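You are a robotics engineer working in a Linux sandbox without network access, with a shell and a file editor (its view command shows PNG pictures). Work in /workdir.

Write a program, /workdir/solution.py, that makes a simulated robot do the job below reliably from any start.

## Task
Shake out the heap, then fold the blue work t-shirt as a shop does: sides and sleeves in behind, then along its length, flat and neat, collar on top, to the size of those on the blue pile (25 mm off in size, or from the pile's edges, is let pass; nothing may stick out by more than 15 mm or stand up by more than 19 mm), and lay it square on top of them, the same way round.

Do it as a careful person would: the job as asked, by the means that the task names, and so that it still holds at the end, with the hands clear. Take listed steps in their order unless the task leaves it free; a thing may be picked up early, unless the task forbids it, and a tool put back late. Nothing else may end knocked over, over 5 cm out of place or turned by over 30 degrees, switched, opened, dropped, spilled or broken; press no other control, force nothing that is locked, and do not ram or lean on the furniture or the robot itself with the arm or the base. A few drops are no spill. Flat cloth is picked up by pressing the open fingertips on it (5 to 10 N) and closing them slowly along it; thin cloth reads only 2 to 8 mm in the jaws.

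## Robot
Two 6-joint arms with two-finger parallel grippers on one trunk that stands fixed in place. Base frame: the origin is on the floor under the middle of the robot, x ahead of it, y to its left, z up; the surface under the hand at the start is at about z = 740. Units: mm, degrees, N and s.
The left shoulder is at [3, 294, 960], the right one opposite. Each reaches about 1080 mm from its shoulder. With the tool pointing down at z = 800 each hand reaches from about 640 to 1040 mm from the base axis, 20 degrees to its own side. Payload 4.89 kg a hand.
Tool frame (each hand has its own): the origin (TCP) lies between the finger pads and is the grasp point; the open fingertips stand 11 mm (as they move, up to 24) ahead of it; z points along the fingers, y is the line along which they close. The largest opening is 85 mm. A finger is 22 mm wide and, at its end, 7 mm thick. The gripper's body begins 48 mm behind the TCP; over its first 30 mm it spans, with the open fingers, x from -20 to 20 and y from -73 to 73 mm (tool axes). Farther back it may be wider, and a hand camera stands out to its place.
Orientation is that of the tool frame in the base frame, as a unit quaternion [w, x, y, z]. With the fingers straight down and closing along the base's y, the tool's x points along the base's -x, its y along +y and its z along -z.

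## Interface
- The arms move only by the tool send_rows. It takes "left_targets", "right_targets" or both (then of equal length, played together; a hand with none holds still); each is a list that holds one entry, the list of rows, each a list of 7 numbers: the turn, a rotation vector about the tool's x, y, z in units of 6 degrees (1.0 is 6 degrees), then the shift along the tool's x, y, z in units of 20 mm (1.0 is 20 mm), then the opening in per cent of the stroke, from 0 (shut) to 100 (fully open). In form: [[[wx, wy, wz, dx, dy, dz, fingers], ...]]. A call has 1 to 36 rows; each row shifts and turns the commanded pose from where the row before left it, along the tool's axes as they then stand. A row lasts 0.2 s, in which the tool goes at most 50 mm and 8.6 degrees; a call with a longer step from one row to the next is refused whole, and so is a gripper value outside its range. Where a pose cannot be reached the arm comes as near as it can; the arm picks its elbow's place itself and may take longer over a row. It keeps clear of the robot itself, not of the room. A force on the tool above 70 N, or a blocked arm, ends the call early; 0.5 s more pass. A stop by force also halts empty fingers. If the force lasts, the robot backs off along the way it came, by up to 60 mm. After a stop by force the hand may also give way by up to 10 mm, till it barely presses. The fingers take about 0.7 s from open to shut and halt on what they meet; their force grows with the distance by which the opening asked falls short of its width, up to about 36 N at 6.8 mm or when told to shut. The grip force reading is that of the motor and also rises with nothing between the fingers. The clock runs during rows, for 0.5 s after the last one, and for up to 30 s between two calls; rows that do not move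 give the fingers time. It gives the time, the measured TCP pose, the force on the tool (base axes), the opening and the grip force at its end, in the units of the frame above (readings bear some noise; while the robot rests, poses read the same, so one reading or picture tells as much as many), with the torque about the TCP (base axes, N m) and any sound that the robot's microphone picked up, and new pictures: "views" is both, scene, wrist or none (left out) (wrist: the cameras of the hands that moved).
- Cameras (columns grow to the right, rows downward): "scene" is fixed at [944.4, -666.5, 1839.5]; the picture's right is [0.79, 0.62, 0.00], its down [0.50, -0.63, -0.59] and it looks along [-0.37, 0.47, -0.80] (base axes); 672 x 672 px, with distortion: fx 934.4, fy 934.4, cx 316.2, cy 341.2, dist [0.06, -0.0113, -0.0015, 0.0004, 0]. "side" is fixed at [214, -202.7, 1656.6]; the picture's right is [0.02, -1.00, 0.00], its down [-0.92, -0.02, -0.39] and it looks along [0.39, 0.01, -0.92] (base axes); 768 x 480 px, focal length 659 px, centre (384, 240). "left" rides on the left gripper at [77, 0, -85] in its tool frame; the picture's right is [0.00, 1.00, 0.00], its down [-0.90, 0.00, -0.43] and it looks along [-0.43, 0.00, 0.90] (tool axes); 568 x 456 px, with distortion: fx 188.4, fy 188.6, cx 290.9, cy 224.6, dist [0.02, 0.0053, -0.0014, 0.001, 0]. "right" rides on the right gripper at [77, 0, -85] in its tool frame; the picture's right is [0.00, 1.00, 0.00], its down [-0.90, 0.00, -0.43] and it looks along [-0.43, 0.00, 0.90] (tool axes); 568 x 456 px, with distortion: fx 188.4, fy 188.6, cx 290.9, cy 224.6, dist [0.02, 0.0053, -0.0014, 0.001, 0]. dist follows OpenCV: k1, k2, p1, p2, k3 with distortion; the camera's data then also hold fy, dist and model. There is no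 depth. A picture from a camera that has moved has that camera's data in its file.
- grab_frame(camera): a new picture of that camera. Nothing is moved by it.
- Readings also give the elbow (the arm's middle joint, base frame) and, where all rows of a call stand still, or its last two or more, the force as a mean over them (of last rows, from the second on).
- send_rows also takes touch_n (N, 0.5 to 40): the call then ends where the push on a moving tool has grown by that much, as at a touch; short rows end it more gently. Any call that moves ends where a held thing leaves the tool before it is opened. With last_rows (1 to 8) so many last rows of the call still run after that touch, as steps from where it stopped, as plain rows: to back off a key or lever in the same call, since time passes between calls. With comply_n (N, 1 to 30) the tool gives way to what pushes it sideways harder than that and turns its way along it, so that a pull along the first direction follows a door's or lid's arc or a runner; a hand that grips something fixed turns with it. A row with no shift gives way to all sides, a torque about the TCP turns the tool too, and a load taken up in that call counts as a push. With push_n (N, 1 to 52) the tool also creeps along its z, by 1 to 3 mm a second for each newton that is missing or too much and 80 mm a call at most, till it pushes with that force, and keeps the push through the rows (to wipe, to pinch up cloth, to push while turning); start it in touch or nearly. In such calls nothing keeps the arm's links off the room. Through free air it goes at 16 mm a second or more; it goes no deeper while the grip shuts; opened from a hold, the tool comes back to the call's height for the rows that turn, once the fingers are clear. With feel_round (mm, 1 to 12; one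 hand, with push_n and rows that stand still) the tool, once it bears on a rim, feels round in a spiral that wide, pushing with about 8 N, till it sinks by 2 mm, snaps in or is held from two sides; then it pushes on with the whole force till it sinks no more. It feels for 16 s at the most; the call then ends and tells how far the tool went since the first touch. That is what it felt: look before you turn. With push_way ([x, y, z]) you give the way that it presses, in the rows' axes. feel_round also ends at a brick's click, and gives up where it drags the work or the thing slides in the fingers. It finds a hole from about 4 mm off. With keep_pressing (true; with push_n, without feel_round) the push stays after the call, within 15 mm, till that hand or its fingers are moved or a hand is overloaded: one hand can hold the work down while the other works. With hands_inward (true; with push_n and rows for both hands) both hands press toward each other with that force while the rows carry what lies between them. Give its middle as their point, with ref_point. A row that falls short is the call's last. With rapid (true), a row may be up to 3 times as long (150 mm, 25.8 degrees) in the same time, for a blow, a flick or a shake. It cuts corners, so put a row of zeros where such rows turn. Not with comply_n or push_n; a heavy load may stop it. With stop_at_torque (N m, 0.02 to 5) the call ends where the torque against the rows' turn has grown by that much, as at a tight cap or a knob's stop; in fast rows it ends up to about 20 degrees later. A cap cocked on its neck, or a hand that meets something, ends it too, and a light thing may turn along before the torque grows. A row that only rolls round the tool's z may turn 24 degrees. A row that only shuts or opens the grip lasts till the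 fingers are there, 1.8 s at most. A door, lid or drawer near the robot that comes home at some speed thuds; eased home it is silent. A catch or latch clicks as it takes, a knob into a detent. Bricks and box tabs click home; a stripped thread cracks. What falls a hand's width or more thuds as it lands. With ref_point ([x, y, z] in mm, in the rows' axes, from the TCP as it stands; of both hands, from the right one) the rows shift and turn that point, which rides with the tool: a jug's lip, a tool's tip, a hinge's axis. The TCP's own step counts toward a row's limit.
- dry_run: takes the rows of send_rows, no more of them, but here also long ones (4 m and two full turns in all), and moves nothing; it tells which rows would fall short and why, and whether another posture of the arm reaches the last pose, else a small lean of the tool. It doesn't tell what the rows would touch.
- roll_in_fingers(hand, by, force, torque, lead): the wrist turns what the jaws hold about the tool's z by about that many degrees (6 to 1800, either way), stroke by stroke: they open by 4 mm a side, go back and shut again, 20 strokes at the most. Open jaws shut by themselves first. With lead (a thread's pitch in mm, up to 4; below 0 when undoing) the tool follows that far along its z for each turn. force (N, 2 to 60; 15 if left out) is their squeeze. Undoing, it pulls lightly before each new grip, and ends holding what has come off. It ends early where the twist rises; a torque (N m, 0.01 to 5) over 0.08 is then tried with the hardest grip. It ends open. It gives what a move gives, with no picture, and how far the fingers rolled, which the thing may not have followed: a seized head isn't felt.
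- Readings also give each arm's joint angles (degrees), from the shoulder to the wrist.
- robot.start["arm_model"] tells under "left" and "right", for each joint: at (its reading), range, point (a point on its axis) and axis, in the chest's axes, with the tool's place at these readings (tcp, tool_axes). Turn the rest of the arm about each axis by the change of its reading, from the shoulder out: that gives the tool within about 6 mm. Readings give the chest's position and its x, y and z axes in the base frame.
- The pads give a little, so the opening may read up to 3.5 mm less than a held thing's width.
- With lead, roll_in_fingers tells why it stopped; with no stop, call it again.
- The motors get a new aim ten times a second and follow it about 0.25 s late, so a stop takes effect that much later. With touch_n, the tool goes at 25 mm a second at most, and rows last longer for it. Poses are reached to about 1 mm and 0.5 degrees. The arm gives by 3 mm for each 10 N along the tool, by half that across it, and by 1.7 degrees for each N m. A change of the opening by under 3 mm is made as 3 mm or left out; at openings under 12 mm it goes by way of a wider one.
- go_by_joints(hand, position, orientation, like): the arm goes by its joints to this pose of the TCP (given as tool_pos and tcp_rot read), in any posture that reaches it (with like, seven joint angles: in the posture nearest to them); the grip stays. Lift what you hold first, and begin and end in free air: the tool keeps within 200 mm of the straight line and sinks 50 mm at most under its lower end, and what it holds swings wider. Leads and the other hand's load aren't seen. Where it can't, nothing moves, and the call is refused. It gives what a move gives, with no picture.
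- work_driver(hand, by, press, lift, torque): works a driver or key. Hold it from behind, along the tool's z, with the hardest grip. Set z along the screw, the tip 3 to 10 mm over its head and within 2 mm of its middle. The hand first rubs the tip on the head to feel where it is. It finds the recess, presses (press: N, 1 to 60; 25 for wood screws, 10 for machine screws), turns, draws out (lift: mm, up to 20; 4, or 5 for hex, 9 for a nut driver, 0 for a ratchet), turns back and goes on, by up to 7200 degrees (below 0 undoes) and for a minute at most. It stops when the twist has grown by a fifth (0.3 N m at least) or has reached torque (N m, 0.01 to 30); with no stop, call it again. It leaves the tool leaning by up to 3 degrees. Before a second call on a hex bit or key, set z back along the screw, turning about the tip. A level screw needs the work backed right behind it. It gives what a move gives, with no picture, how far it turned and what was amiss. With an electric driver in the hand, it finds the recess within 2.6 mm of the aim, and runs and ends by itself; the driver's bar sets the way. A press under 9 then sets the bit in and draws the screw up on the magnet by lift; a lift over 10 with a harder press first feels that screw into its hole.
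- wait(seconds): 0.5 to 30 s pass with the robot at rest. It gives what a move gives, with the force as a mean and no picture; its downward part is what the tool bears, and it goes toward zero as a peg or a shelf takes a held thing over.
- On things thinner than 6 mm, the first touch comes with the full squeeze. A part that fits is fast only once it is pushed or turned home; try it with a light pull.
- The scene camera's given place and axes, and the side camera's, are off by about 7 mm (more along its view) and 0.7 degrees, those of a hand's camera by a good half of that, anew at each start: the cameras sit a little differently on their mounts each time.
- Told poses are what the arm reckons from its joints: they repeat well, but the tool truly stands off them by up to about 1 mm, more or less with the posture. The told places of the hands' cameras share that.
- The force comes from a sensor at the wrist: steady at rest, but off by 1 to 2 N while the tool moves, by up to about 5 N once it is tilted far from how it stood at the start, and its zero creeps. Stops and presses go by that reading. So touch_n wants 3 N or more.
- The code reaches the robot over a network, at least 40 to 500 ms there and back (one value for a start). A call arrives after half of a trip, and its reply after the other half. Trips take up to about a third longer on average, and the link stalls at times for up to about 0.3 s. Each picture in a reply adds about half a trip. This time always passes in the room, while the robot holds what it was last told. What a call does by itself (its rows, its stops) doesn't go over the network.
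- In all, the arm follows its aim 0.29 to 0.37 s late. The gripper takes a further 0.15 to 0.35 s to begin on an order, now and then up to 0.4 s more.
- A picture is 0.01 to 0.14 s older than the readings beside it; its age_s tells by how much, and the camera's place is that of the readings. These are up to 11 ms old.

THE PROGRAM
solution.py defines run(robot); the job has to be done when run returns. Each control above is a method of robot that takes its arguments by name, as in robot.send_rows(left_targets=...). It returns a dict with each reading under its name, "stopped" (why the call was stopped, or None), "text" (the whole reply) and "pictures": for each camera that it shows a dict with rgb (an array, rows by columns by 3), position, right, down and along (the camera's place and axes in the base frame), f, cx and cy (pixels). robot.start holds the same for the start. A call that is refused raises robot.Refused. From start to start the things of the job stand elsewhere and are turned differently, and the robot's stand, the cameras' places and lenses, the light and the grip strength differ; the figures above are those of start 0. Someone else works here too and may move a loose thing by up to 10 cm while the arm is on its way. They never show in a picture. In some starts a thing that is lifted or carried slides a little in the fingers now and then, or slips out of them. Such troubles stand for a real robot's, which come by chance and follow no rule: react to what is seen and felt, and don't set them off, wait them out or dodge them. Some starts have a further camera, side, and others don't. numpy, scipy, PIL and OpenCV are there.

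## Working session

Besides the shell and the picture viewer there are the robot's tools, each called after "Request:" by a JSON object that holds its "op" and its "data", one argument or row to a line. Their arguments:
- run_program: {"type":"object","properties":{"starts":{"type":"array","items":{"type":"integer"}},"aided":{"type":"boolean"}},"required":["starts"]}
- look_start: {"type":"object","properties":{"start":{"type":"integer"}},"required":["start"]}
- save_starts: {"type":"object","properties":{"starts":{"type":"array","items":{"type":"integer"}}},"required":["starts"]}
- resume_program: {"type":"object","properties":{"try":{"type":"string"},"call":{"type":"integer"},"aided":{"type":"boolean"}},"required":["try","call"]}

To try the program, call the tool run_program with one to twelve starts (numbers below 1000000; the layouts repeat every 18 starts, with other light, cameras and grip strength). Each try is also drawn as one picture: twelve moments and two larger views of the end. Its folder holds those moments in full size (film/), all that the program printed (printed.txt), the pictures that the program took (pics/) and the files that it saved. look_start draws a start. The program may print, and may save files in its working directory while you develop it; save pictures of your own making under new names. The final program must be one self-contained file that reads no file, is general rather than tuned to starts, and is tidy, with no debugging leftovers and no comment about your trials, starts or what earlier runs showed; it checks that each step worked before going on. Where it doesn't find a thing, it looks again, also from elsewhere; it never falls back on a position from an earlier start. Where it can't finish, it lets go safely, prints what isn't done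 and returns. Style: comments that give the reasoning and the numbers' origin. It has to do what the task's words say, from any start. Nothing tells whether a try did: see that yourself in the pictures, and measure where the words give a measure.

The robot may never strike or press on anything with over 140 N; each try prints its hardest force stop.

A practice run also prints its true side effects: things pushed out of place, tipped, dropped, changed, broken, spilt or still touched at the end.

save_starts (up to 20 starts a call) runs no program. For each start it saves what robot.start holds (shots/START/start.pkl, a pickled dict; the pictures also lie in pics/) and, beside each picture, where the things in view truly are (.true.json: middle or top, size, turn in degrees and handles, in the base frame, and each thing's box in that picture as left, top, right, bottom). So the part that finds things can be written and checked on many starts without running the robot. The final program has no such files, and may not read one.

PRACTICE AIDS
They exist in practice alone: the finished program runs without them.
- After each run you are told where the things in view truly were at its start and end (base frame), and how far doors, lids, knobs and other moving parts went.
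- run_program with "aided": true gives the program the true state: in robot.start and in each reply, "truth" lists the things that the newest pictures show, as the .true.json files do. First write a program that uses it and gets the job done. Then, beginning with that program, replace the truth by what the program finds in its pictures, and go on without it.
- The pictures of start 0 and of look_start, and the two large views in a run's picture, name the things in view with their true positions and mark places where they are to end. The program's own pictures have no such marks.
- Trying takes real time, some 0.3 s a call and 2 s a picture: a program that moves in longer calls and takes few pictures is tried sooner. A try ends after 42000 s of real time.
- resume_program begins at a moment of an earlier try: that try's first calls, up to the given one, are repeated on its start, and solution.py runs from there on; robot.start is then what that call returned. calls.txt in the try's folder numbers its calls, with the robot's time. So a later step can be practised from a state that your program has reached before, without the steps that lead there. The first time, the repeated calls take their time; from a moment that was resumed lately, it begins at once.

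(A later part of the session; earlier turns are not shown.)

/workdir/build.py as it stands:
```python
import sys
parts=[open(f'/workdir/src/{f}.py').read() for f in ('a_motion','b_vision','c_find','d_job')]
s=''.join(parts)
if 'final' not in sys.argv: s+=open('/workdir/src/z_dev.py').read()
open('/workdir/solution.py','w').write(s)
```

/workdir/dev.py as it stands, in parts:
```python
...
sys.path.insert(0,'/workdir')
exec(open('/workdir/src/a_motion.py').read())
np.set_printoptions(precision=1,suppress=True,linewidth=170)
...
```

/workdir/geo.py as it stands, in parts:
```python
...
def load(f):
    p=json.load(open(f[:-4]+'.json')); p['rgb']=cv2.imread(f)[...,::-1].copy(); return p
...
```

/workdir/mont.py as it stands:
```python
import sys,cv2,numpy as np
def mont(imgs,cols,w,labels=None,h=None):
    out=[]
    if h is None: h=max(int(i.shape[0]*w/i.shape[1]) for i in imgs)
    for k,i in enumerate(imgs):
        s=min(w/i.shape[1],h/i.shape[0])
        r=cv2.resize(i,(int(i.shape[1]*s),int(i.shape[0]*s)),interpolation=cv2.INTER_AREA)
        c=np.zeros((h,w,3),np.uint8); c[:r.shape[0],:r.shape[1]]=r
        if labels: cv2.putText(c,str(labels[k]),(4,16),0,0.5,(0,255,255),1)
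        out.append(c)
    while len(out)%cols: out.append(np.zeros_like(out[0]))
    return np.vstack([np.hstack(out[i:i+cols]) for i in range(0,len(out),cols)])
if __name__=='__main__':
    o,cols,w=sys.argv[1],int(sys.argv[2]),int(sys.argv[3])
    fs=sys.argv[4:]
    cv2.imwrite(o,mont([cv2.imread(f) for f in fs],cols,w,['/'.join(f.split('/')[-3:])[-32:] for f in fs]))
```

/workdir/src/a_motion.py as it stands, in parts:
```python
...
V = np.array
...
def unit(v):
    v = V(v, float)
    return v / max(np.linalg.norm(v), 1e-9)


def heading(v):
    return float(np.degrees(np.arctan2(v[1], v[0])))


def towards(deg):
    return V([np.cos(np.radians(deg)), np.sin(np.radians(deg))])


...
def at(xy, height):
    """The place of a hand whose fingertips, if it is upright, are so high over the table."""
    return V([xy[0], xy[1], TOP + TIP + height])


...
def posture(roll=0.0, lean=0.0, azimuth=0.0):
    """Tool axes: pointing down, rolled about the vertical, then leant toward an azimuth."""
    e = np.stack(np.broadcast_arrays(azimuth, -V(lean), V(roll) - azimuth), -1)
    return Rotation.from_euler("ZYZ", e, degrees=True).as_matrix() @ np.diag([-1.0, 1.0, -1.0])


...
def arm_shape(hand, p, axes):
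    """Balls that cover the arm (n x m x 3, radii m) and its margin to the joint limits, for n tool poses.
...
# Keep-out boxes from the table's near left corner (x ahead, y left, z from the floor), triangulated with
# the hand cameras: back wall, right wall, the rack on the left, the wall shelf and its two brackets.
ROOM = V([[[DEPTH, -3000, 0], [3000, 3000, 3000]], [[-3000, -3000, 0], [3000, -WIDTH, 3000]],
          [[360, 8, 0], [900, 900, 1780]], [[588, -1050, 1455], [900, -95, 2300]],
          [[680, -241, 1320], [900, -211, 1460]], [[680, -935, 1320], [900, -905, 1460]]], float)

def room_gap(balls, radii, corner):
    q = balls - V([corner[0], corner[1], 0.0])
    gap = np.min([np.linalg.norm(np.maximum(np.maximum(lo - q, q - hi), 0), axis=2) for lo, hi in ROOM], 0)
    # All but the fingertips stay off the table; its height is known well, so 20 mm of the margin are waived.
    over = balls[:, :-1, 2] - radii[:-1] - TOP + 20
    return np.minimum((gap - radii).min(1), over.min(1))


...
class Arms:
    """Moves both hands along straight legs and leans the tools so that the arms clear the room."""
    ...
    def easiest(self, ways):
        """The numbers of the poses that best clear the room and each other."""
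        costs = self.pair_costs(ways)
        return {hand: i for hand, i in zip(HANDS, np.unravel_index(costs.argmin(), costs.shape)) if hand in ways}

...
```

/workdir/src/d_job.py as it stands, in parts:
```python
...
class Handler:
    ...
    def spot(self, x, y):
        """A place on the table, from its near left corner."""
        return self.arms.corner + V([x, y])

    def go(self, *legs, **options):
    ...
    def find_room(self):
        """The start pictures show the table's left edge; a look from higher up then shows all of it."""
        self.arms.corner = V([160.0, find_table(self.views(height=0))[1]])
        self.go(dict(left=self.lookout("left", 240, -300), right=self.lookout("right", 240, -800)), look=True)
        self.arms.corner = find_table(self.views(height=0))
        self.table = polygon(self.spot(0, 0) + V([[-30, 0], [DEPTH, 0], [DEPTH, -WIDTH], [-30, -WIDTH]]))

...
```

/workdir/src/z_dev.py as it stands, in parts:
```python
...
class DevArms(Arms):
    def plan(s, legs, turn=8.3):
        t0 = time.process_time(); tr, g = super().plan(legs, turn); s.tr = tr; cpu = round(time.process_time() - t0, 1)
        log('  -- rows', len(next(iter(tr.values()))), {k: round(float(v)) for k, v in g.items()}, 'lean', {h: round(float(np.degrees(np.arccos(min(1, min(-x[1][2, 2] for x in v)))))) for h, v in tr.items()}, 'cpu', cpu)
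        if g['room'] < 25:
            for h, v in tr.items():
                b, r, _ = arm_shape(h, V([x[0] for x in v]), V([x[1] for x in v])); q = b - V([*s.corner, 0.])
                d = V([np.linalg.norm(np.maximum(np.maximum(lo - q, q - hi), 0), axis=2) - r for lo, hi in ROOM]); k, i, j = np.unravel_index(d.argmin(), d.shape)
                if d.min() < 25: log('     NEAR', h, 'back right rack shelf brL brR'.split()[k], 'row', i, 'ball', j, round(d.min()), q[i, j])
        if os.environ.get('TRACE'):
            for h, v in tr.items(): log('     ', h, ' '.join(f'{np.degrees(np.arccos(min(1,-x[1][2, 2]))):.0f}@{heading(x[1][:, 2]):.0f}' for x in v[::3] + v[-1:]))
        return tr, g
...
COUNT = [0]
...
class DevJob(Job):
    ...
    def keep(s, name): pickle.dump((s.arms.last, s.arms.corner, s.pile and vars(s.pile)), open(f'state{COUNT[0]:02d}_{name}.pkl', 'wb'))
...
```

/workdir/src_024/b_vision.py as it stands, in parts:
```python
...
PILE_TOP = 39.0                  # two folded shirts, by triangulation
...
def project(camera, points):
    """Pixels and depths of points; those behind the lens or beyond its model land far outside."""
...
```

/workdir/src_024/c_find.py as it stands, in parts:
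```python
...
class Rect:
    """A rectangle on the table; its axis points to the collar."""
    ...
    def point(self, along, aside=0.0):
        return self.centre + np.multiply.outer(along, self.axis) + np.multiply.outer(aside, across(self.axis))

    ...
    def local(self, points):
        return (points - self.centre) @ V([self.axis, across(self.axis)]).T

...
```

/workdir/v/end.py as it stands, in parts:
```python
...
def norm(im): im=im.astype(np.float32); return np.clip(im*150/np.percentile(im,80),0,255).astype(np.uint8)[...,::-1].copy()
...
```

View /workdir/v/e.png

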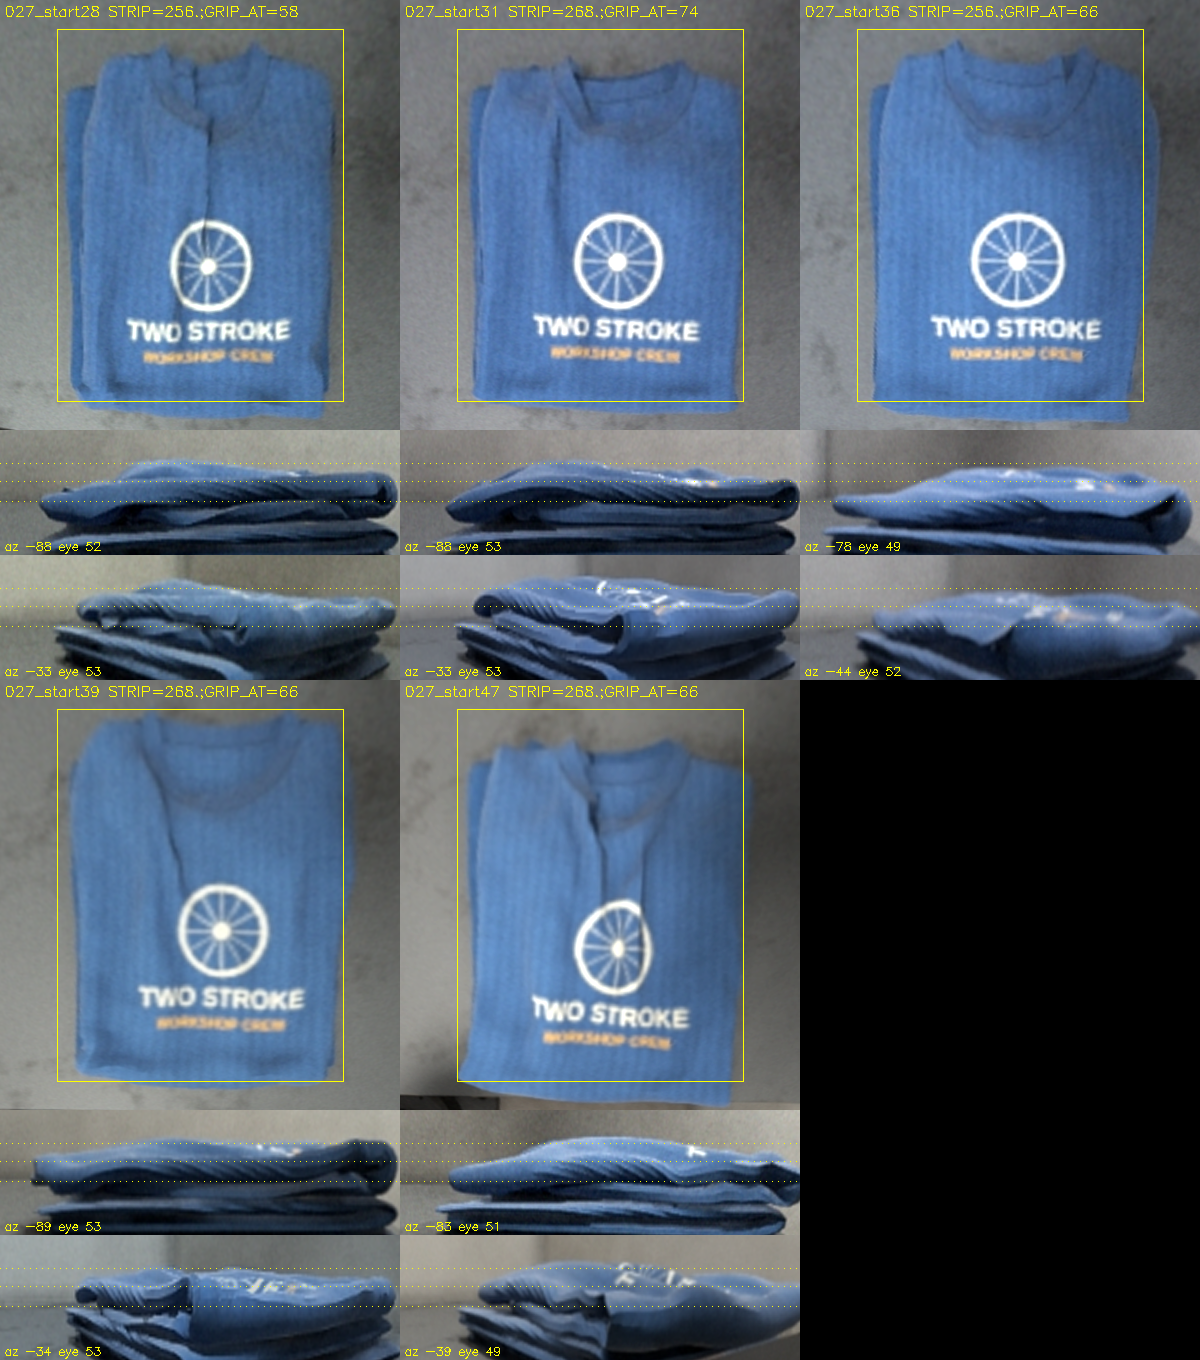

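```bash
cd /workdir && grep "upper arm" runs/027_start48/log.txt | cut -c150-700; ls runs/027_start48/film runs/027_start48/pics | head -40; grep -l "leant" runs/*/log.txt runs/*/printed.txt 2>/dev/null; ls shots | head -30; ls shots/12 shots/12/pics
```

```text
 one ['the left upper arm leant on something, up to 53 N']
runs/027_start48/film:
00_0s.png
01_22s.png
02_41s.png
03_66s.png
04_84s.png
05_103s.png
06_137s.png
07_164s.png
08_201s.png
09_243s.png
10_294s.png
11_334s.png

runs/027_start48/pics:
000_left.json
000_left.png
000_right.json
000_right.png
000_scene.json
000_scene.png
000_side.json
000_side.png
001_left.json
001_left.png
001_right.json
001_right.png
002_left.json
002_left.png
002_right.json
002_right.png
003_left.json
003_left.png
011_left.json
011_left.png
011_right.json
011_right.png
012_right.json
012_right.png
024_right.json
runs/024_start29/log.txt
runs/027_start48/log.txt
runs/003_start4/printed.txt
0
1
10
11
12
13
14
15
16
17
2
3
4
5
6
7
8
9
shots/12:
pics
start.pkl

shots/12/pics:
000_left.json
000_left.png
000_left.true.json
000_right.json
000_right.png
000_right.true.json
000_scene.json
000_scene.png
000_scene.true.json
000_side.json
000_side.png
000_side.true.json
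```

Request:
{"op": "look_start", "data": {
  "start": 48
}}

```text
clock: 0.0
left_tool_pos: [557.7, 55.6, 1017.4]
left_tcp_rot: [0.0, 0.001, 1.0, 0.0]
left_force: [0.0, 0.0, 0.0]
left_torque: [0.0, 0.0, 0.0]
left_gripper_width: 85.3
left_grasp_force: 0.0
left_joint angles: [23.7, 17.1, 0.0, 88.7, 105.8, 90.0, 23.6]
left_elbow: [172.0, 363.0, 1366.1]
right_tool_pos: [541.4, -591.6, 1020.4]
right_tcp_rot: [0.002, 0.002, 1.0, 0.001]
right_force: [0.0, 0.0, 0.0]
right_torque: [0.0, 0.0, 0.0]
right_gripper_width: 85.3
right_grasp_force: 0.0
right_joint angles: [-34.9, 2.7, 0.0, 105.4, 108.2, 89.8, -34.7]
right_elbow: [80.0, -426.1, 1385.0]
chest position: [-0.0, 0.0, 959.9]
chest axes: [[1.0, -0.0002, 0.0], [0.0002, 1.0, 0.0], [0.0, 0.0, 1.0]]
pictures: runs/028_start48/pics/000_scene.png, runs/028_start48/pics/000_right.png, runs/028_start48/pics/000_left.png, runs/028_start48/pics/000_side.png
```

```bash
cd /workdir && cat runs/003_start4/printed.txt | grep -n "leant" | cut -c1-300; grep "leant" runs/024_start29/log.txt | cut -c1-500 | head -2; python mont.py v/m.png 2 600 runs/028_start48/pics/000_scene.png runs/027_start48/film/06_137s.png runs/028_start48/pics/000_left.png runs/028_start48/pics/000_side.png
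```

```text
25:the right forearm leant on something, up to 45 N
     real 15 clock 177.1 stopped in row 1 (left hand): the arm was blocked (arm near the other arm); the commanded pose is now the measured one ['left hand out of reach, approached as far as the arm can: row 1 (row 1: the arm would meet the other arm; short by 24.0 mm and 3.0 degrees)', 'the right upper arm leant on something, up to 5 N']
```

View /workdir/v/m.png

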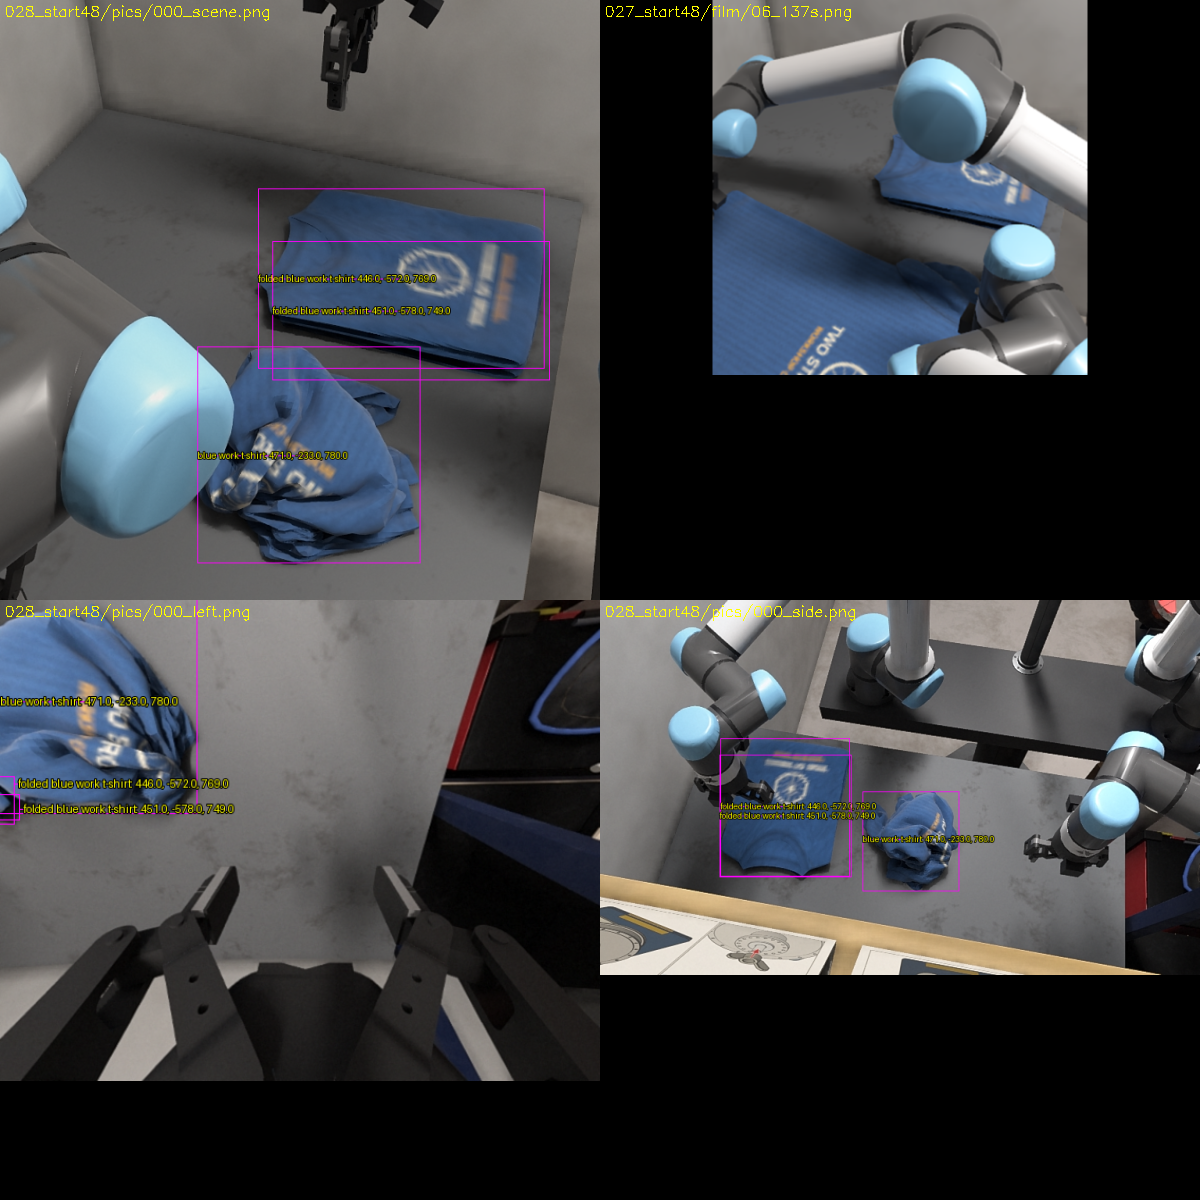

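```bash
cd /workdir && python - <<'E'
import json
for s in ('028_start48','024_start30','026_start12','027_start47','027_start36'):
    import os
    print(s,[ (c,json.load(open(f'runs/{s}/pics/000_{c}.json'))['position']) for c in ('scene','side') if os.path.exists(f'runs/{s}/pics/000_{c}.json')])
E
cat > /tmp/back.py <<'E'
def experiment(job):
    A=job.arms; job.find_room()
    job.go(dict(left=dict(p=at(job.spot(200,-60),200),roll=0)))
    for k,p in enumerate((V([560,-150,1150.]),V([430,-250,1300.]),V([600,-330,1000.]))):
        want=unit(V([-200,380,1330.])-p)
        c=V([(r,l,a) for r in range(-180,180,20) for l in range(60,121,10) for a in range(90,200,10)],float)
        ax=posture(*c.T); look=ax@V([-0.43,0,0.9])
        i=A.easiest(dict(right=(p,ax,((1-look@want)*40)**2+3*(1+ax[:,2,0]*-1))))['right']
        job.go(dict(right=dict(p=p,axes=ax[i])),look=True); COUNT[0]+=1; job.keep('back')
        cv2.imwrite(f'back{k}.png',A.last['pictures']['right']['rgb'][...,::-1])
final_look=lambda job: None
E
cp /tmp/back.py queue/48_a.py; cp /tmp/back.py queue/19_a.py; python build.py
```

```text
028_start48 [('scene', [315.3, 281.5, 1523.1]), ('side', [885.5, -205.0, 2005.1])]
024_start30 [('scene', [702.1, -664.6, 1586.0]), ('side', [182.4, -136.0, 2063.7])]
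026_start12 [('scene', [768.1, 249.4, 1403.3]), ('side', [205.3, -208.8, 1678.3])]
027_start47 [('scene', [325.3, 470.0, 1335.9]), ('side', [192.7, -145.7, 1695.5])]
027_start36 [('scene', [855.1, 207.6, 1498.2]), ('side', [278.3, -113.3, 1707.4])]
```

Request:
{"op": "run_program", "data": {
  "starts": [48,19],
  "aided": true
}}

```text
start 48: the program ran to its end; ended at 18 s after 5 calls; force stops 0; side effects: none; picture: runs/029_start48/film.png
truly, at the start (base frame, mm): blue work t-shirt middle [471.0, -233.0, 780.0], its own corners (two of the hem, then the upper outer ends) [[359.0, -273.0, 742.0], [474.0, -211.0, 742.0], [420.0, -371.0, 741.0], [376.0, -199.0, 741.0]], the middle of its top edge [603.0, -203.0, 745.0], 13% lying open; folded blue work t-shirt middle [446.0, -572.0, 769.0], turned -87.0 degrees; folded blue work t-shirt middle [451.0, -578.0, 749.0], turned -90.0 degrees
truly, at the end (base frame, mm): blue work t-shirt middle [471.0, -233.0, 780.0], its own corners (two of the hem, then the upper outer ends) [[359.0, -273.0, 742.0], [474.0, -211.0, 742.0], [420.0, -371.0, 741.0], [376.0, -199.0, 741.0]], the middle of its top edge [603.0, -203.0, 745.0], 13% lying open; folded blue work t-shirt middle [446.0, -572.0, 769.0], turned -87.0 degrees; folded blue work t-shirt middle [451.0, -578.0, 749.0], turned -90.0 degrees
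[]

start 19: the program ran to its end; ended at 22 s after 5 calls; force stops 0; side effects: none; picture: runs/029_start19/film.png
truly, at the start (base frame, mm): blue work t-shirt middle [704.0, 53.0, 780.0], its own corners (two of the hem, then the upper outer ends) [[587.0, 36.0, 742.0], [711.0, 74.0, 742.0], [628.0, -72.0, 741.0], [617.0, 105.0, 741.0]], the middle of its top edge [840.0, 58.0, 745.0], 13% lying open; folded blue work t-shirt middle [619.0, -309.0, 769.0], turned -92.0 degrees; folded blue work t-shirt middle [625.0, -320.0, 749.0], turned -94.0 degrees
truly, at the end (base frame, mm): blue work t-shirt middle [704.0, 53.0, 780.0], its own corners (two of the hem, then the upper outer ends) [[587.0, 36.0, 742.0], [711.0, 74.0, 742.0], [628.0, -72.0, 741.0], [617.0, 105.0, 741.0]], the middle of its top edge [840.0, 58.0, 745.0], 13% lying open; folded blue work t-shirt middle [619.0, -309.0, 769.0], turned -92.0 degrees; folded blue work t-shirt middle [625.0, -320.0, 749.0], turned -94.0 degrees
[]
```

```bash
cd /workdir && python mont.py v/m.png 3 568 runs/029_start48/back?.png runs/029_start19/back?.png
```

```text
(no output)
```

View /workdir/v/m.png

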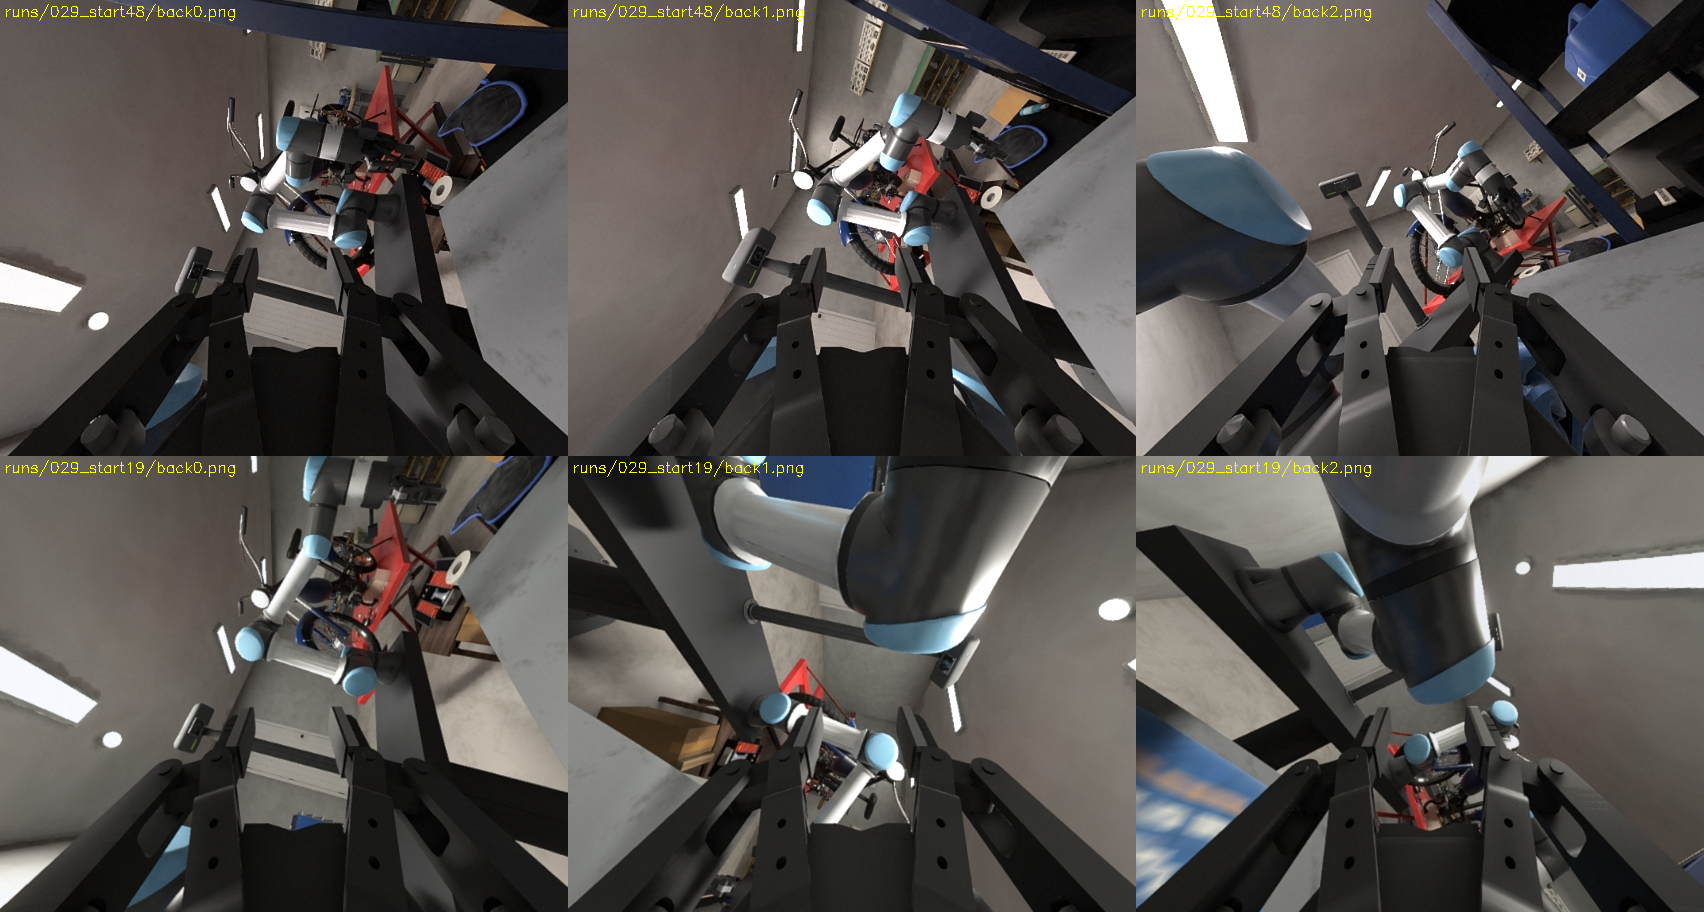

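```bash
cd /workdir && cat > v/t9.py <<'E'
import sys; sys.path.insert(0,'/workdir')
from vt import *
S={}
for s in (48,19):
    for k,f in enumerate(sorted(glob.glob(f'/workdir/runs/029_start{s}/state*_back.pkl'))):
        last,corner,_=pickle.load(open(f,'rb')); c=dict(last['pictures']['right']); c['position']=V(c['position'])-[*corner,0]; S[s,k]=c
def tri(name,obs):
    r=optimize.least_squares(lambda x: np.concatenate([project(S[k],x)[0]-V(u) for k,u in obs.items()]),[-700,300,1200.])
    print(name,r.x.round(),abs(r.fun).max().round(1))
tri('lamp',{(48,0):(248,184),(48,1):(235,180),(19,0):(261,142)})
tri('bar near',{(48,0):(231,186),(48,1):(207,186),(19,0):(240,158)})
tri('bar far',{(48,0):(232,98),(48,1):(231,90),(48,2):(317,123),(19,0):(243,52)})
tri('lift end',{(48,0):(362,277),(48,2):(293,313),(19,0):(362,246)})
tri('lift far',{(48,0):(386,67),(48,2):(427,198),(19,0):(390,46)})
tri('mast cam',{(48,0):(196,270),(48,1):(182,255),(48,2):(205,186)})
# rectified upright views
ims=[]
for k in ((48,0),(48,1),(48,2),(19,0)):
    c=S[k]; az,el=np.radians(np.meshgrid(np.linspace(185,105,640),np.linspace(25,-30,440)))
    P=c['position']+1000*np.dstack([np.cos(az)*np.cos(el),np.sin(az)*np.cos(el),np.sin(el)])
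    im=np.ascontiguousarray(cv2.remap(c['rgb'],project(c,P)[0].astype(np.float32),None,cv2.INTER_CUBIC)[...,::-1]); print(k,c['position'].round())
    d=V([-390,65,1343])-c['position']; cv2.circle(im,(int((185-heading(d)%360)*8),int((25-np.degrees(np.arcsin(unit(d)[2])))*8)),int(np.degrees(62/np.linalg.norm(d))*8),(0,255,0),1)
    ims.append(im)
cv2.imwrite('/workdir/v/m.png',mont(ims,2,640,['']*4))
E
python v/t9.py
```

```text
lamp [-401.  325. 1555.] 0.9
bar near [-728.  561. 1831.] 2.2
bar far [ -42.  577. 1707.] 1.2
lift end [-1134.   232.   606.] 4.6
lift far [-287. 2512.  679.] 1.3
mast cam [-293. -290. 1532.] 0.9
(48, 0) [ 446. -488. 1146.]
(48, 1) [ 304. -611. 1326.]
(48, 2) [ 473. -693. 1001.]
(19, 0) [ 298. -744. 1145.]
```

View /workdir/v/m.png

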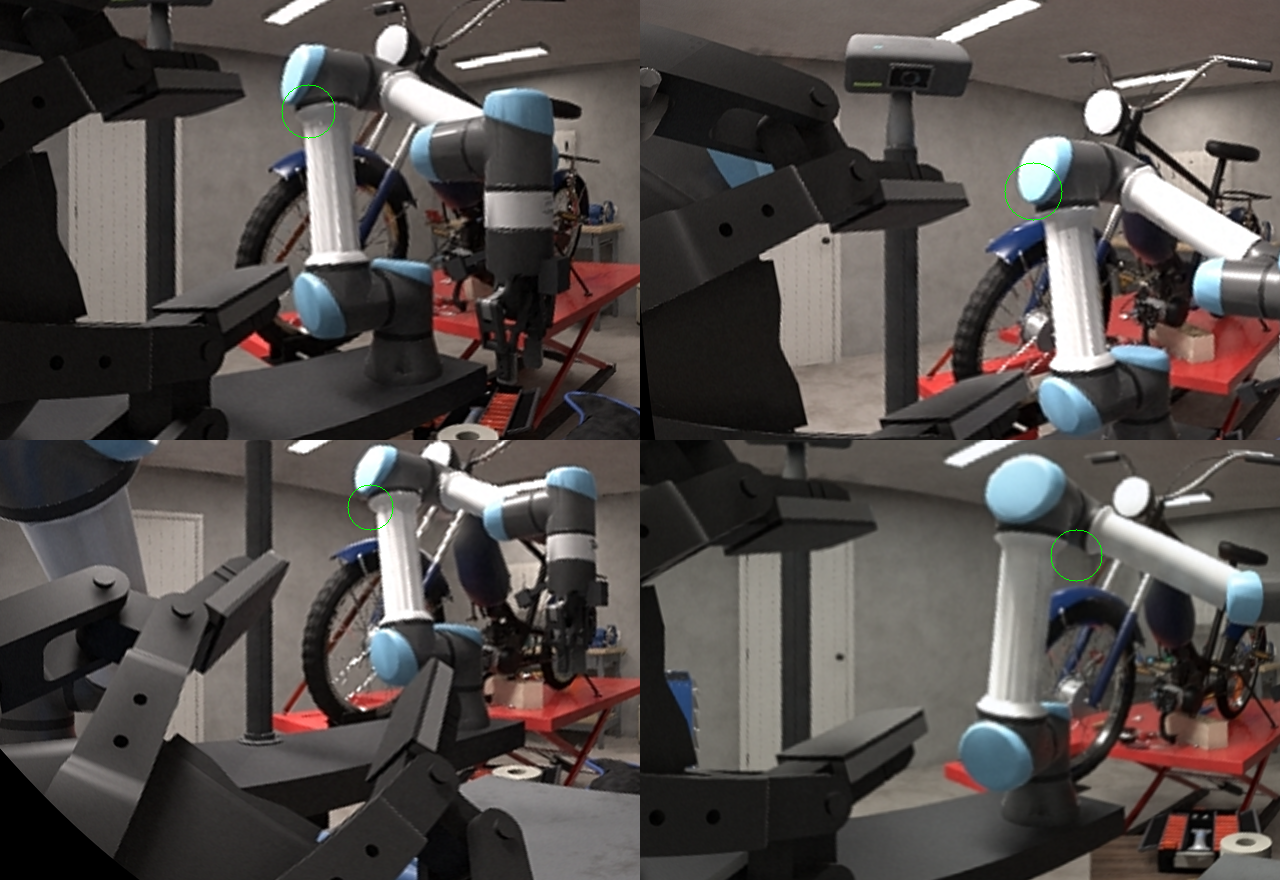

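```bash
cd /workdir && cat > v/t10.py <<'E'
import numpy as np
from scipy import optimize
V=np.array
P={0:V([446,-488,1146.]),1:V([304,-611,1326.]),2:V([473,-693,1001.]),3:V([298,-744,1145.])}
def px(k,x):
    d=x-P[k]; return V([(185-np.degrees(np.arctan2(d[1],d[0]))%360)*8,(25-np.degrees(np.arcsin(d[2]/np.linalg.norm(d))))*8])
def tri(n,obs):
    r=optimize.least_squares(lambda x: np.concatenate([px(k,x)-V(u) for k,u in obs.items()]),[-700,300,1200.]); print(n,r.x.round(),abs(r.fun).max().round(1))
tri('guard tip',{0:(272,168),1:(347,248),2:(330,117)})
tri('tyre front',{0:(236,262),1:(311,358),2:(302,215)})
tri('hub',{1:(397,328),2:(372,212),3:(430,253)})
tri('guard top',{0:(362,148),2:(372,102),3:(440,148)})
E
python v/t10.py
```

```text
guard tip [-507.   33. 1221.] 2.7
tyre front [-533.  -46.  976.] 9.9
hub [-578.  251.  976.] 5.1
guard top [-737.  464. 1335.] 17.6
```

```bash
cd /workdir && cat > v/pile.py <<'E'
import sys,os,re; sys.path.insert(0,'/workdir')
from vt import *
from v.t2 import table,PIL
for d in sorted(sum([glob.glob(f'/workdir/runs/{r}_start*') for r in sys.argv[1].split(',')],[])):
    st=int(d.split('start')[1]); p=PIL[st%18]; T=Rect(p[:2],towards(p[2]+90),1,1); out=[]
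    for f in sorted(glob.glob(d+'/state*_over.pkl')):
        last,corner,pile=pickle.load(open(f,'rb')); r=Rect(**pile)
        out.append(f"fold{T.local(r.point(-r.length/2))[0]:.0f} sh{T.local(r.point(r.length/2))[0]:.0f} y{T.local(r.centre)[1]:+.0f} w{r.width:.0f} a{heading(r.axis)-p[2]-90:+.1f}")
    print(d[14:],' | '.join(out[:1]+out[-2:]))
E
python v/pile.py 024,027
```

```text
024_start18 fold-185 sh160 y-1 w275 a-0.7 | fold-186 sh159 y+6 w288 a-1.5 | fold-185 sh160 y+4 w284 a-1.2
024_start19 fold-178 sh166 y-5 w273 a+0.3 | fold-179 sh166 y-4 w273 a+0.2 | fold-178 sh166 y-0 w282 a-0.4
024_start21 fold-183 sh160 y-6 w272 a-0.3 | fold-183 sh159 y-7 w272 a-0.2 | fold-181 sh160 y-2 w282 a-0.9
024_start22 fold-185 sh156 y-14 w272 a-0.2 | fold39 sh46 y-21 w267 a+88.8 | fold40 sh46 y-21 w267 a+89.0
024_start23 fold-175 sh167 y-1 w272 a-0.1 | fold-178 sh166 y-1 w274 a-0.1 | fold-177 sh166 y-2 w272 a-0.2
024_start24 fold-186 sh162 y+2 w277 a-0.4 | fold-188 sh160 y+1 w276 a-0.4 | fold-187 sh160 y+1 w276 a-0.3
024_start26 fold-187 sh154 y-4 w272 a+0.1 | fold-188 sh154 y-5 w272 a+0.2 | fold-186 sh156 y-5 w272 a+0.1
024_start27 fold-185 sh154 y-15 w268 a-1.0 | fold-185 sh155 y-15 w268 a-0.9 | fold-184 sh156 y-11 w282 a+1.4
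024_start29 fold-175 sh164 y-2 w270 a-0.1 | fold-175 sh165 y-3 w271 a-0.0 | fold-175 sh165 y-3 w270 a-0.0
024_start30 fold-185 sh159 y-6 w274 a-0.2 | fold-185 sh159 y-2 w283 a-1.1 | fold-185 sh159 y-2 w283 a-1.1
024_start34 fold-181 sh164 y-3 w275 a+0.6 | fold-180 sh164 y-4 w275 a+0.5 | fold-181 sh164 y-3 w275 a+0.6
024_start35 fold-180 sh162 y+1 w283 a-0.7 | fold-181 sh161 y+2 w284 a-1.1 | fold-181 sh161 y-1 w281 a-0.6
027_start28 fold-189 sh156 y-2 w275 a+0.4 | fold-190 sh155 y-4 w270 a-0.5 | fold-189 sh156 y-1 w275 a+0.4
027_start31 fold-187 sh155 y-4 w273 a-0.4 | fold-188 sh155 y-6 w270 a-1.1 | fold-187 sh155 y-5 w272 a-0.5
027_start36 fold-188 sh158 y-5 w276 a-0.7 | fold-189 sh157 y-9 w269 a-1.3 | fold-188 sh157 y-1 w284 a-1.1
027_start39 fold-182 sh165 y-6 w276 a+0.2 | fold-183 sh165 y-7 w276 a+0.2 | fold-181 sh166 y-2 w285 a-0.7
027_start47 fold-183 sh160 y-1 w273 a-0.3 | fold-184 sh161 y-2 w274 a-0.3 | fold-183 sh161 y-1 w273 a-0.1
027_start48 fold-174 sh166 y-2 w270 a-0.5 | fold-174 sh165 y-1 w270 a-0.5 | fold-174 sh166 y+3 w280 a-1.3
```

```bash
cd /workdir && python - <<'E'
p='src/a_motion.py'; s=open(p).read()
s=s.replace('''# the hand cameras: back wall, right wall, the rack on the left, the wall shelf and its two brackets.''','''# the hand cameras: back wall, right wall, the rack on the left, the wall shelf, its two brackets, and the
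# motorbike that stands on a lift behind the left elbow.''')
s=s.replace('''[[680, -935, 1320], [900, -905, 1460]]], float)''','''[[680, -935, 1320], [900, -905, 1460]],
          [[-1200, -50, 1150], [-445, 2500, 1900]]], float)''')
open(p,'w').write(s)
p='src/z_dev.py'; s=open(p).read()
s=s.replace("brL brR'","brL brR bike'"); open(p,'w').write(s)
E
cat > v/t9.py <<'E'
import sys; sys.path.insert(0,'/workdir')
from vt import *
from v.t2 import TAB,PIL
A=Arms.__new__(Arms)
L=V([(t,a) for t in range(0,97,6) for a in range(-180,180,10)],float)
for i in range(18):
    A.corner=V(TAB[i],float); pile=Rect(PIL[i][:2],towards(PIL[i][2]+90),1,1); out=[]
    ax=posture(heading(pile.axis)-90,*L.T)
    for x in (130,170,210,250):
        b,r,m=arm_shape('left',at(pile.point(x,95),PILE_TOP+345),ax); ok=(m>10)&(room_gap(b,r,A.corner)>15)
        out.append(f"{x}:{L[ok,0].min():.0f}" if ok.any() else f"{x}:({m.max():.0f})")
    print(i,*out)
E
python v/t9.py; python build.py; python fake.py 15 2>&1 | grep -v "rack" | cut -c1-150
```

```text
0 130:42 170:48 210:60 250:(6)
1 130:30 170:36 210:42 250:54
2 130:6 170:6 210:12 250:18
3 130:24 170:30 210:36 250:42
4 130:24 170:24 210:30 250:36
5 130:48 170:54 210:60 250:(7)
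6 130:30 170:42 210:48 250:60
7 130:(-27) 170:(-87) 210:(-146) 250:(-207)
8 130:24 170:30 210:30 250:36
9 130:18 170:24 210:30 250:36
10 130:18 170:24 210:30 250:36
11 130:36 170:36 210:42 250:48
12 130:48 170:54 210:66 250:(0)
13 130:24 170:24 210:30 250:36
14 130:12 170:18 210:24 250:30
15 130:30 170:36 210:42 250:48
16 130:36 170:42 210:48 250:54
17 130:30 170:36 210:42 250:54
TROUBLE no way that is clear of the furniture
0 clock 169.1 flat [  30. -350.] -10
    fold_length   -- rows 13 {'room': -72, 'limits': 56, 'arms': 367} lean {'left': 20, 'right': 10} cpu 0.1
    fold_length      NEAR left bike row 12 ball 5 -72 [-477.2   19.2 1315.6]
1 clock 185.3 flat [   0. -350.] -10
    shake_and_lay      NEAR right right row 2 ball 14 21 [  103.2 -1071.2  1574.1]
    shake_and_lay      NEAR right right row 2 ball 14 21 [  103.2 -1071.2  1574.1]
2 clock 183.2 flat [  90. -360.] -5
TROUBLE no way that is clear of the furniture
3 clock 107.4 flat [   0. -350.] -10
    fold_sides   -- rows 38 {'room': -7, 'limits': 54, 'arms': 133} lean {'left': 24, 'right': 12} cpu 0.8
    fold_sides      NEAR left bike row 17 ball 6 -7 [-417.9 -100.  1355.5]
TROUBLE no way that is clear of the furniture
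4 clock 168.7 flat [  30. -350.] -10
    fold_length   -- rows 12 {'room': -55, 'limits': -15, 'arms': 351} lean {'left': 20, 'right': 9} cpu 0.1
    fold_length      NEAR left bike row 10 ball 6 -55 [-459.3  -59.3 1300.9]
TROUBLE no way that is clear of the furniture
5 clock 170.7 flat [  45. -350.] -10
    fold_length   -- rows 12 {'room': -72, 'limits': 51, 'arms': 367} lean {'left': 20, 'right': 8} cpu 0.1
    fold_length      NEAR left bike row 11 ball 5 -72 [-479.6    5.2 1312.5]
TROUBLE no way that is clear of the furniture
6 clock 107.6 flat [   0. -350.] -10
    spread   -- rows 5 {'room': 75, 'limits': 7, 'arms': 350} lean {'right': 6} cpu 0.0
    shake_and_lay      NEAR right right row 2 ball 14 21 [  102.5 -1070.5  1574.2]
    shake_and_lay      NEAR right right row 2 ball 14 21 [  102.5 -1070.5  1574.2]
    fold_sides   -- rows 38 {'room': 0, 'limits': 35, 'arms': 131} lean {'left': 24, 'right': 24} cpu 0.8
    fold_sides      NEAR left bike row 9 ball 6 0 [-436.2 -113.6 1366.8]
TROUBLE no way that is clear of the furniture
7 clock 169.5 flat [  30. -350.] -10
    fold_length   -- rows 41 {'room': 72, 'limits': -166, 'arms': 55} lean {'left': 84, 'right': 24} cpu 0.8
    fold_length   -- rows 48 {'room': 45, 'limits': -143, 'arms': 64} lean {'left': 72, 'right': 20} cpu 1.1
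    fold_length   -- rows 15 {'room': -72, 'limits': 51, 'arms': 367} lean {'left': 20, 'right': 8} cpu 0.1
    fold_length      NEAR left bike row 13 ball 5 -72 [-451.8    2.9 1333. ]
8 clock 184.8 flat [   0. -350.] -10
TROUBLE no way that is clear of the furniture
9 clock 169.5 flat [  30. -350.] -10
    fold_length   -- rows 12 {'room': -58, 'limits': -10, 'arms': 377} lean {'left': 20, 'right': 9} cpu 0.1
    fold_length      NEAR left bike row 10 ball 6 -58 [-460.6  -55.5 1304.6]
TROUBLE no way that is clear of the furniture
10 clock 107.2 flat [   0. -350.] -10
    fold_sides   -- rows 38 {'room': -5, 'limits': 51, 'arms': 131} lean {'left': 24, 'right': 12} cpu 0.8
    fold_sides      NEAR left bike row 17 ball 6 -5 [-420.4 -104.1 1354.8]
11 clock 187.8 flat [  60. -350.] -10
12 clock 187.2 flat [  60. -320.] -10
13 clock 186.5 flat [  15. -350.] -10
14 clock 181.8 flat [  60. -360.] -5
TROUBLE no way that is clear of the furniture
15 clock 169.9 flat [  30. -350.] -10
    fold_length   -- rows 14 {'room': -64, 'limits': -7, 'arms': 381} lean {'left': 20, 'right': 10} cpu 0.1
    fold_length      NEAR left bike row 12 ball 6 -64 [-466.5  -49.9 1300.3]
16 clock 187.4 flat [  60. -360.] -5
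17 clock 178.1 flat [   0. -350.] -10
    shake_and_lay      NEAR right right row 2 ball 14 20 [  103.7 -1071.7  1573.9]
    fold_length   -- rows 17 {'room': 63, 'limits': 9, 'arms': 185} lean {'left': 10, 'right': 66} cpu 0.0
    fold_length   -- rows 3 {'room': 128, 'limits': 9, 'arms': 185} lean {'right': 66} cpu 0.0
    fold_length   -- rows 9 {'room': 63, 'limits': 9, 'arms': 81} lean {'left': 10, 'right': 66} cpu 0.0
```

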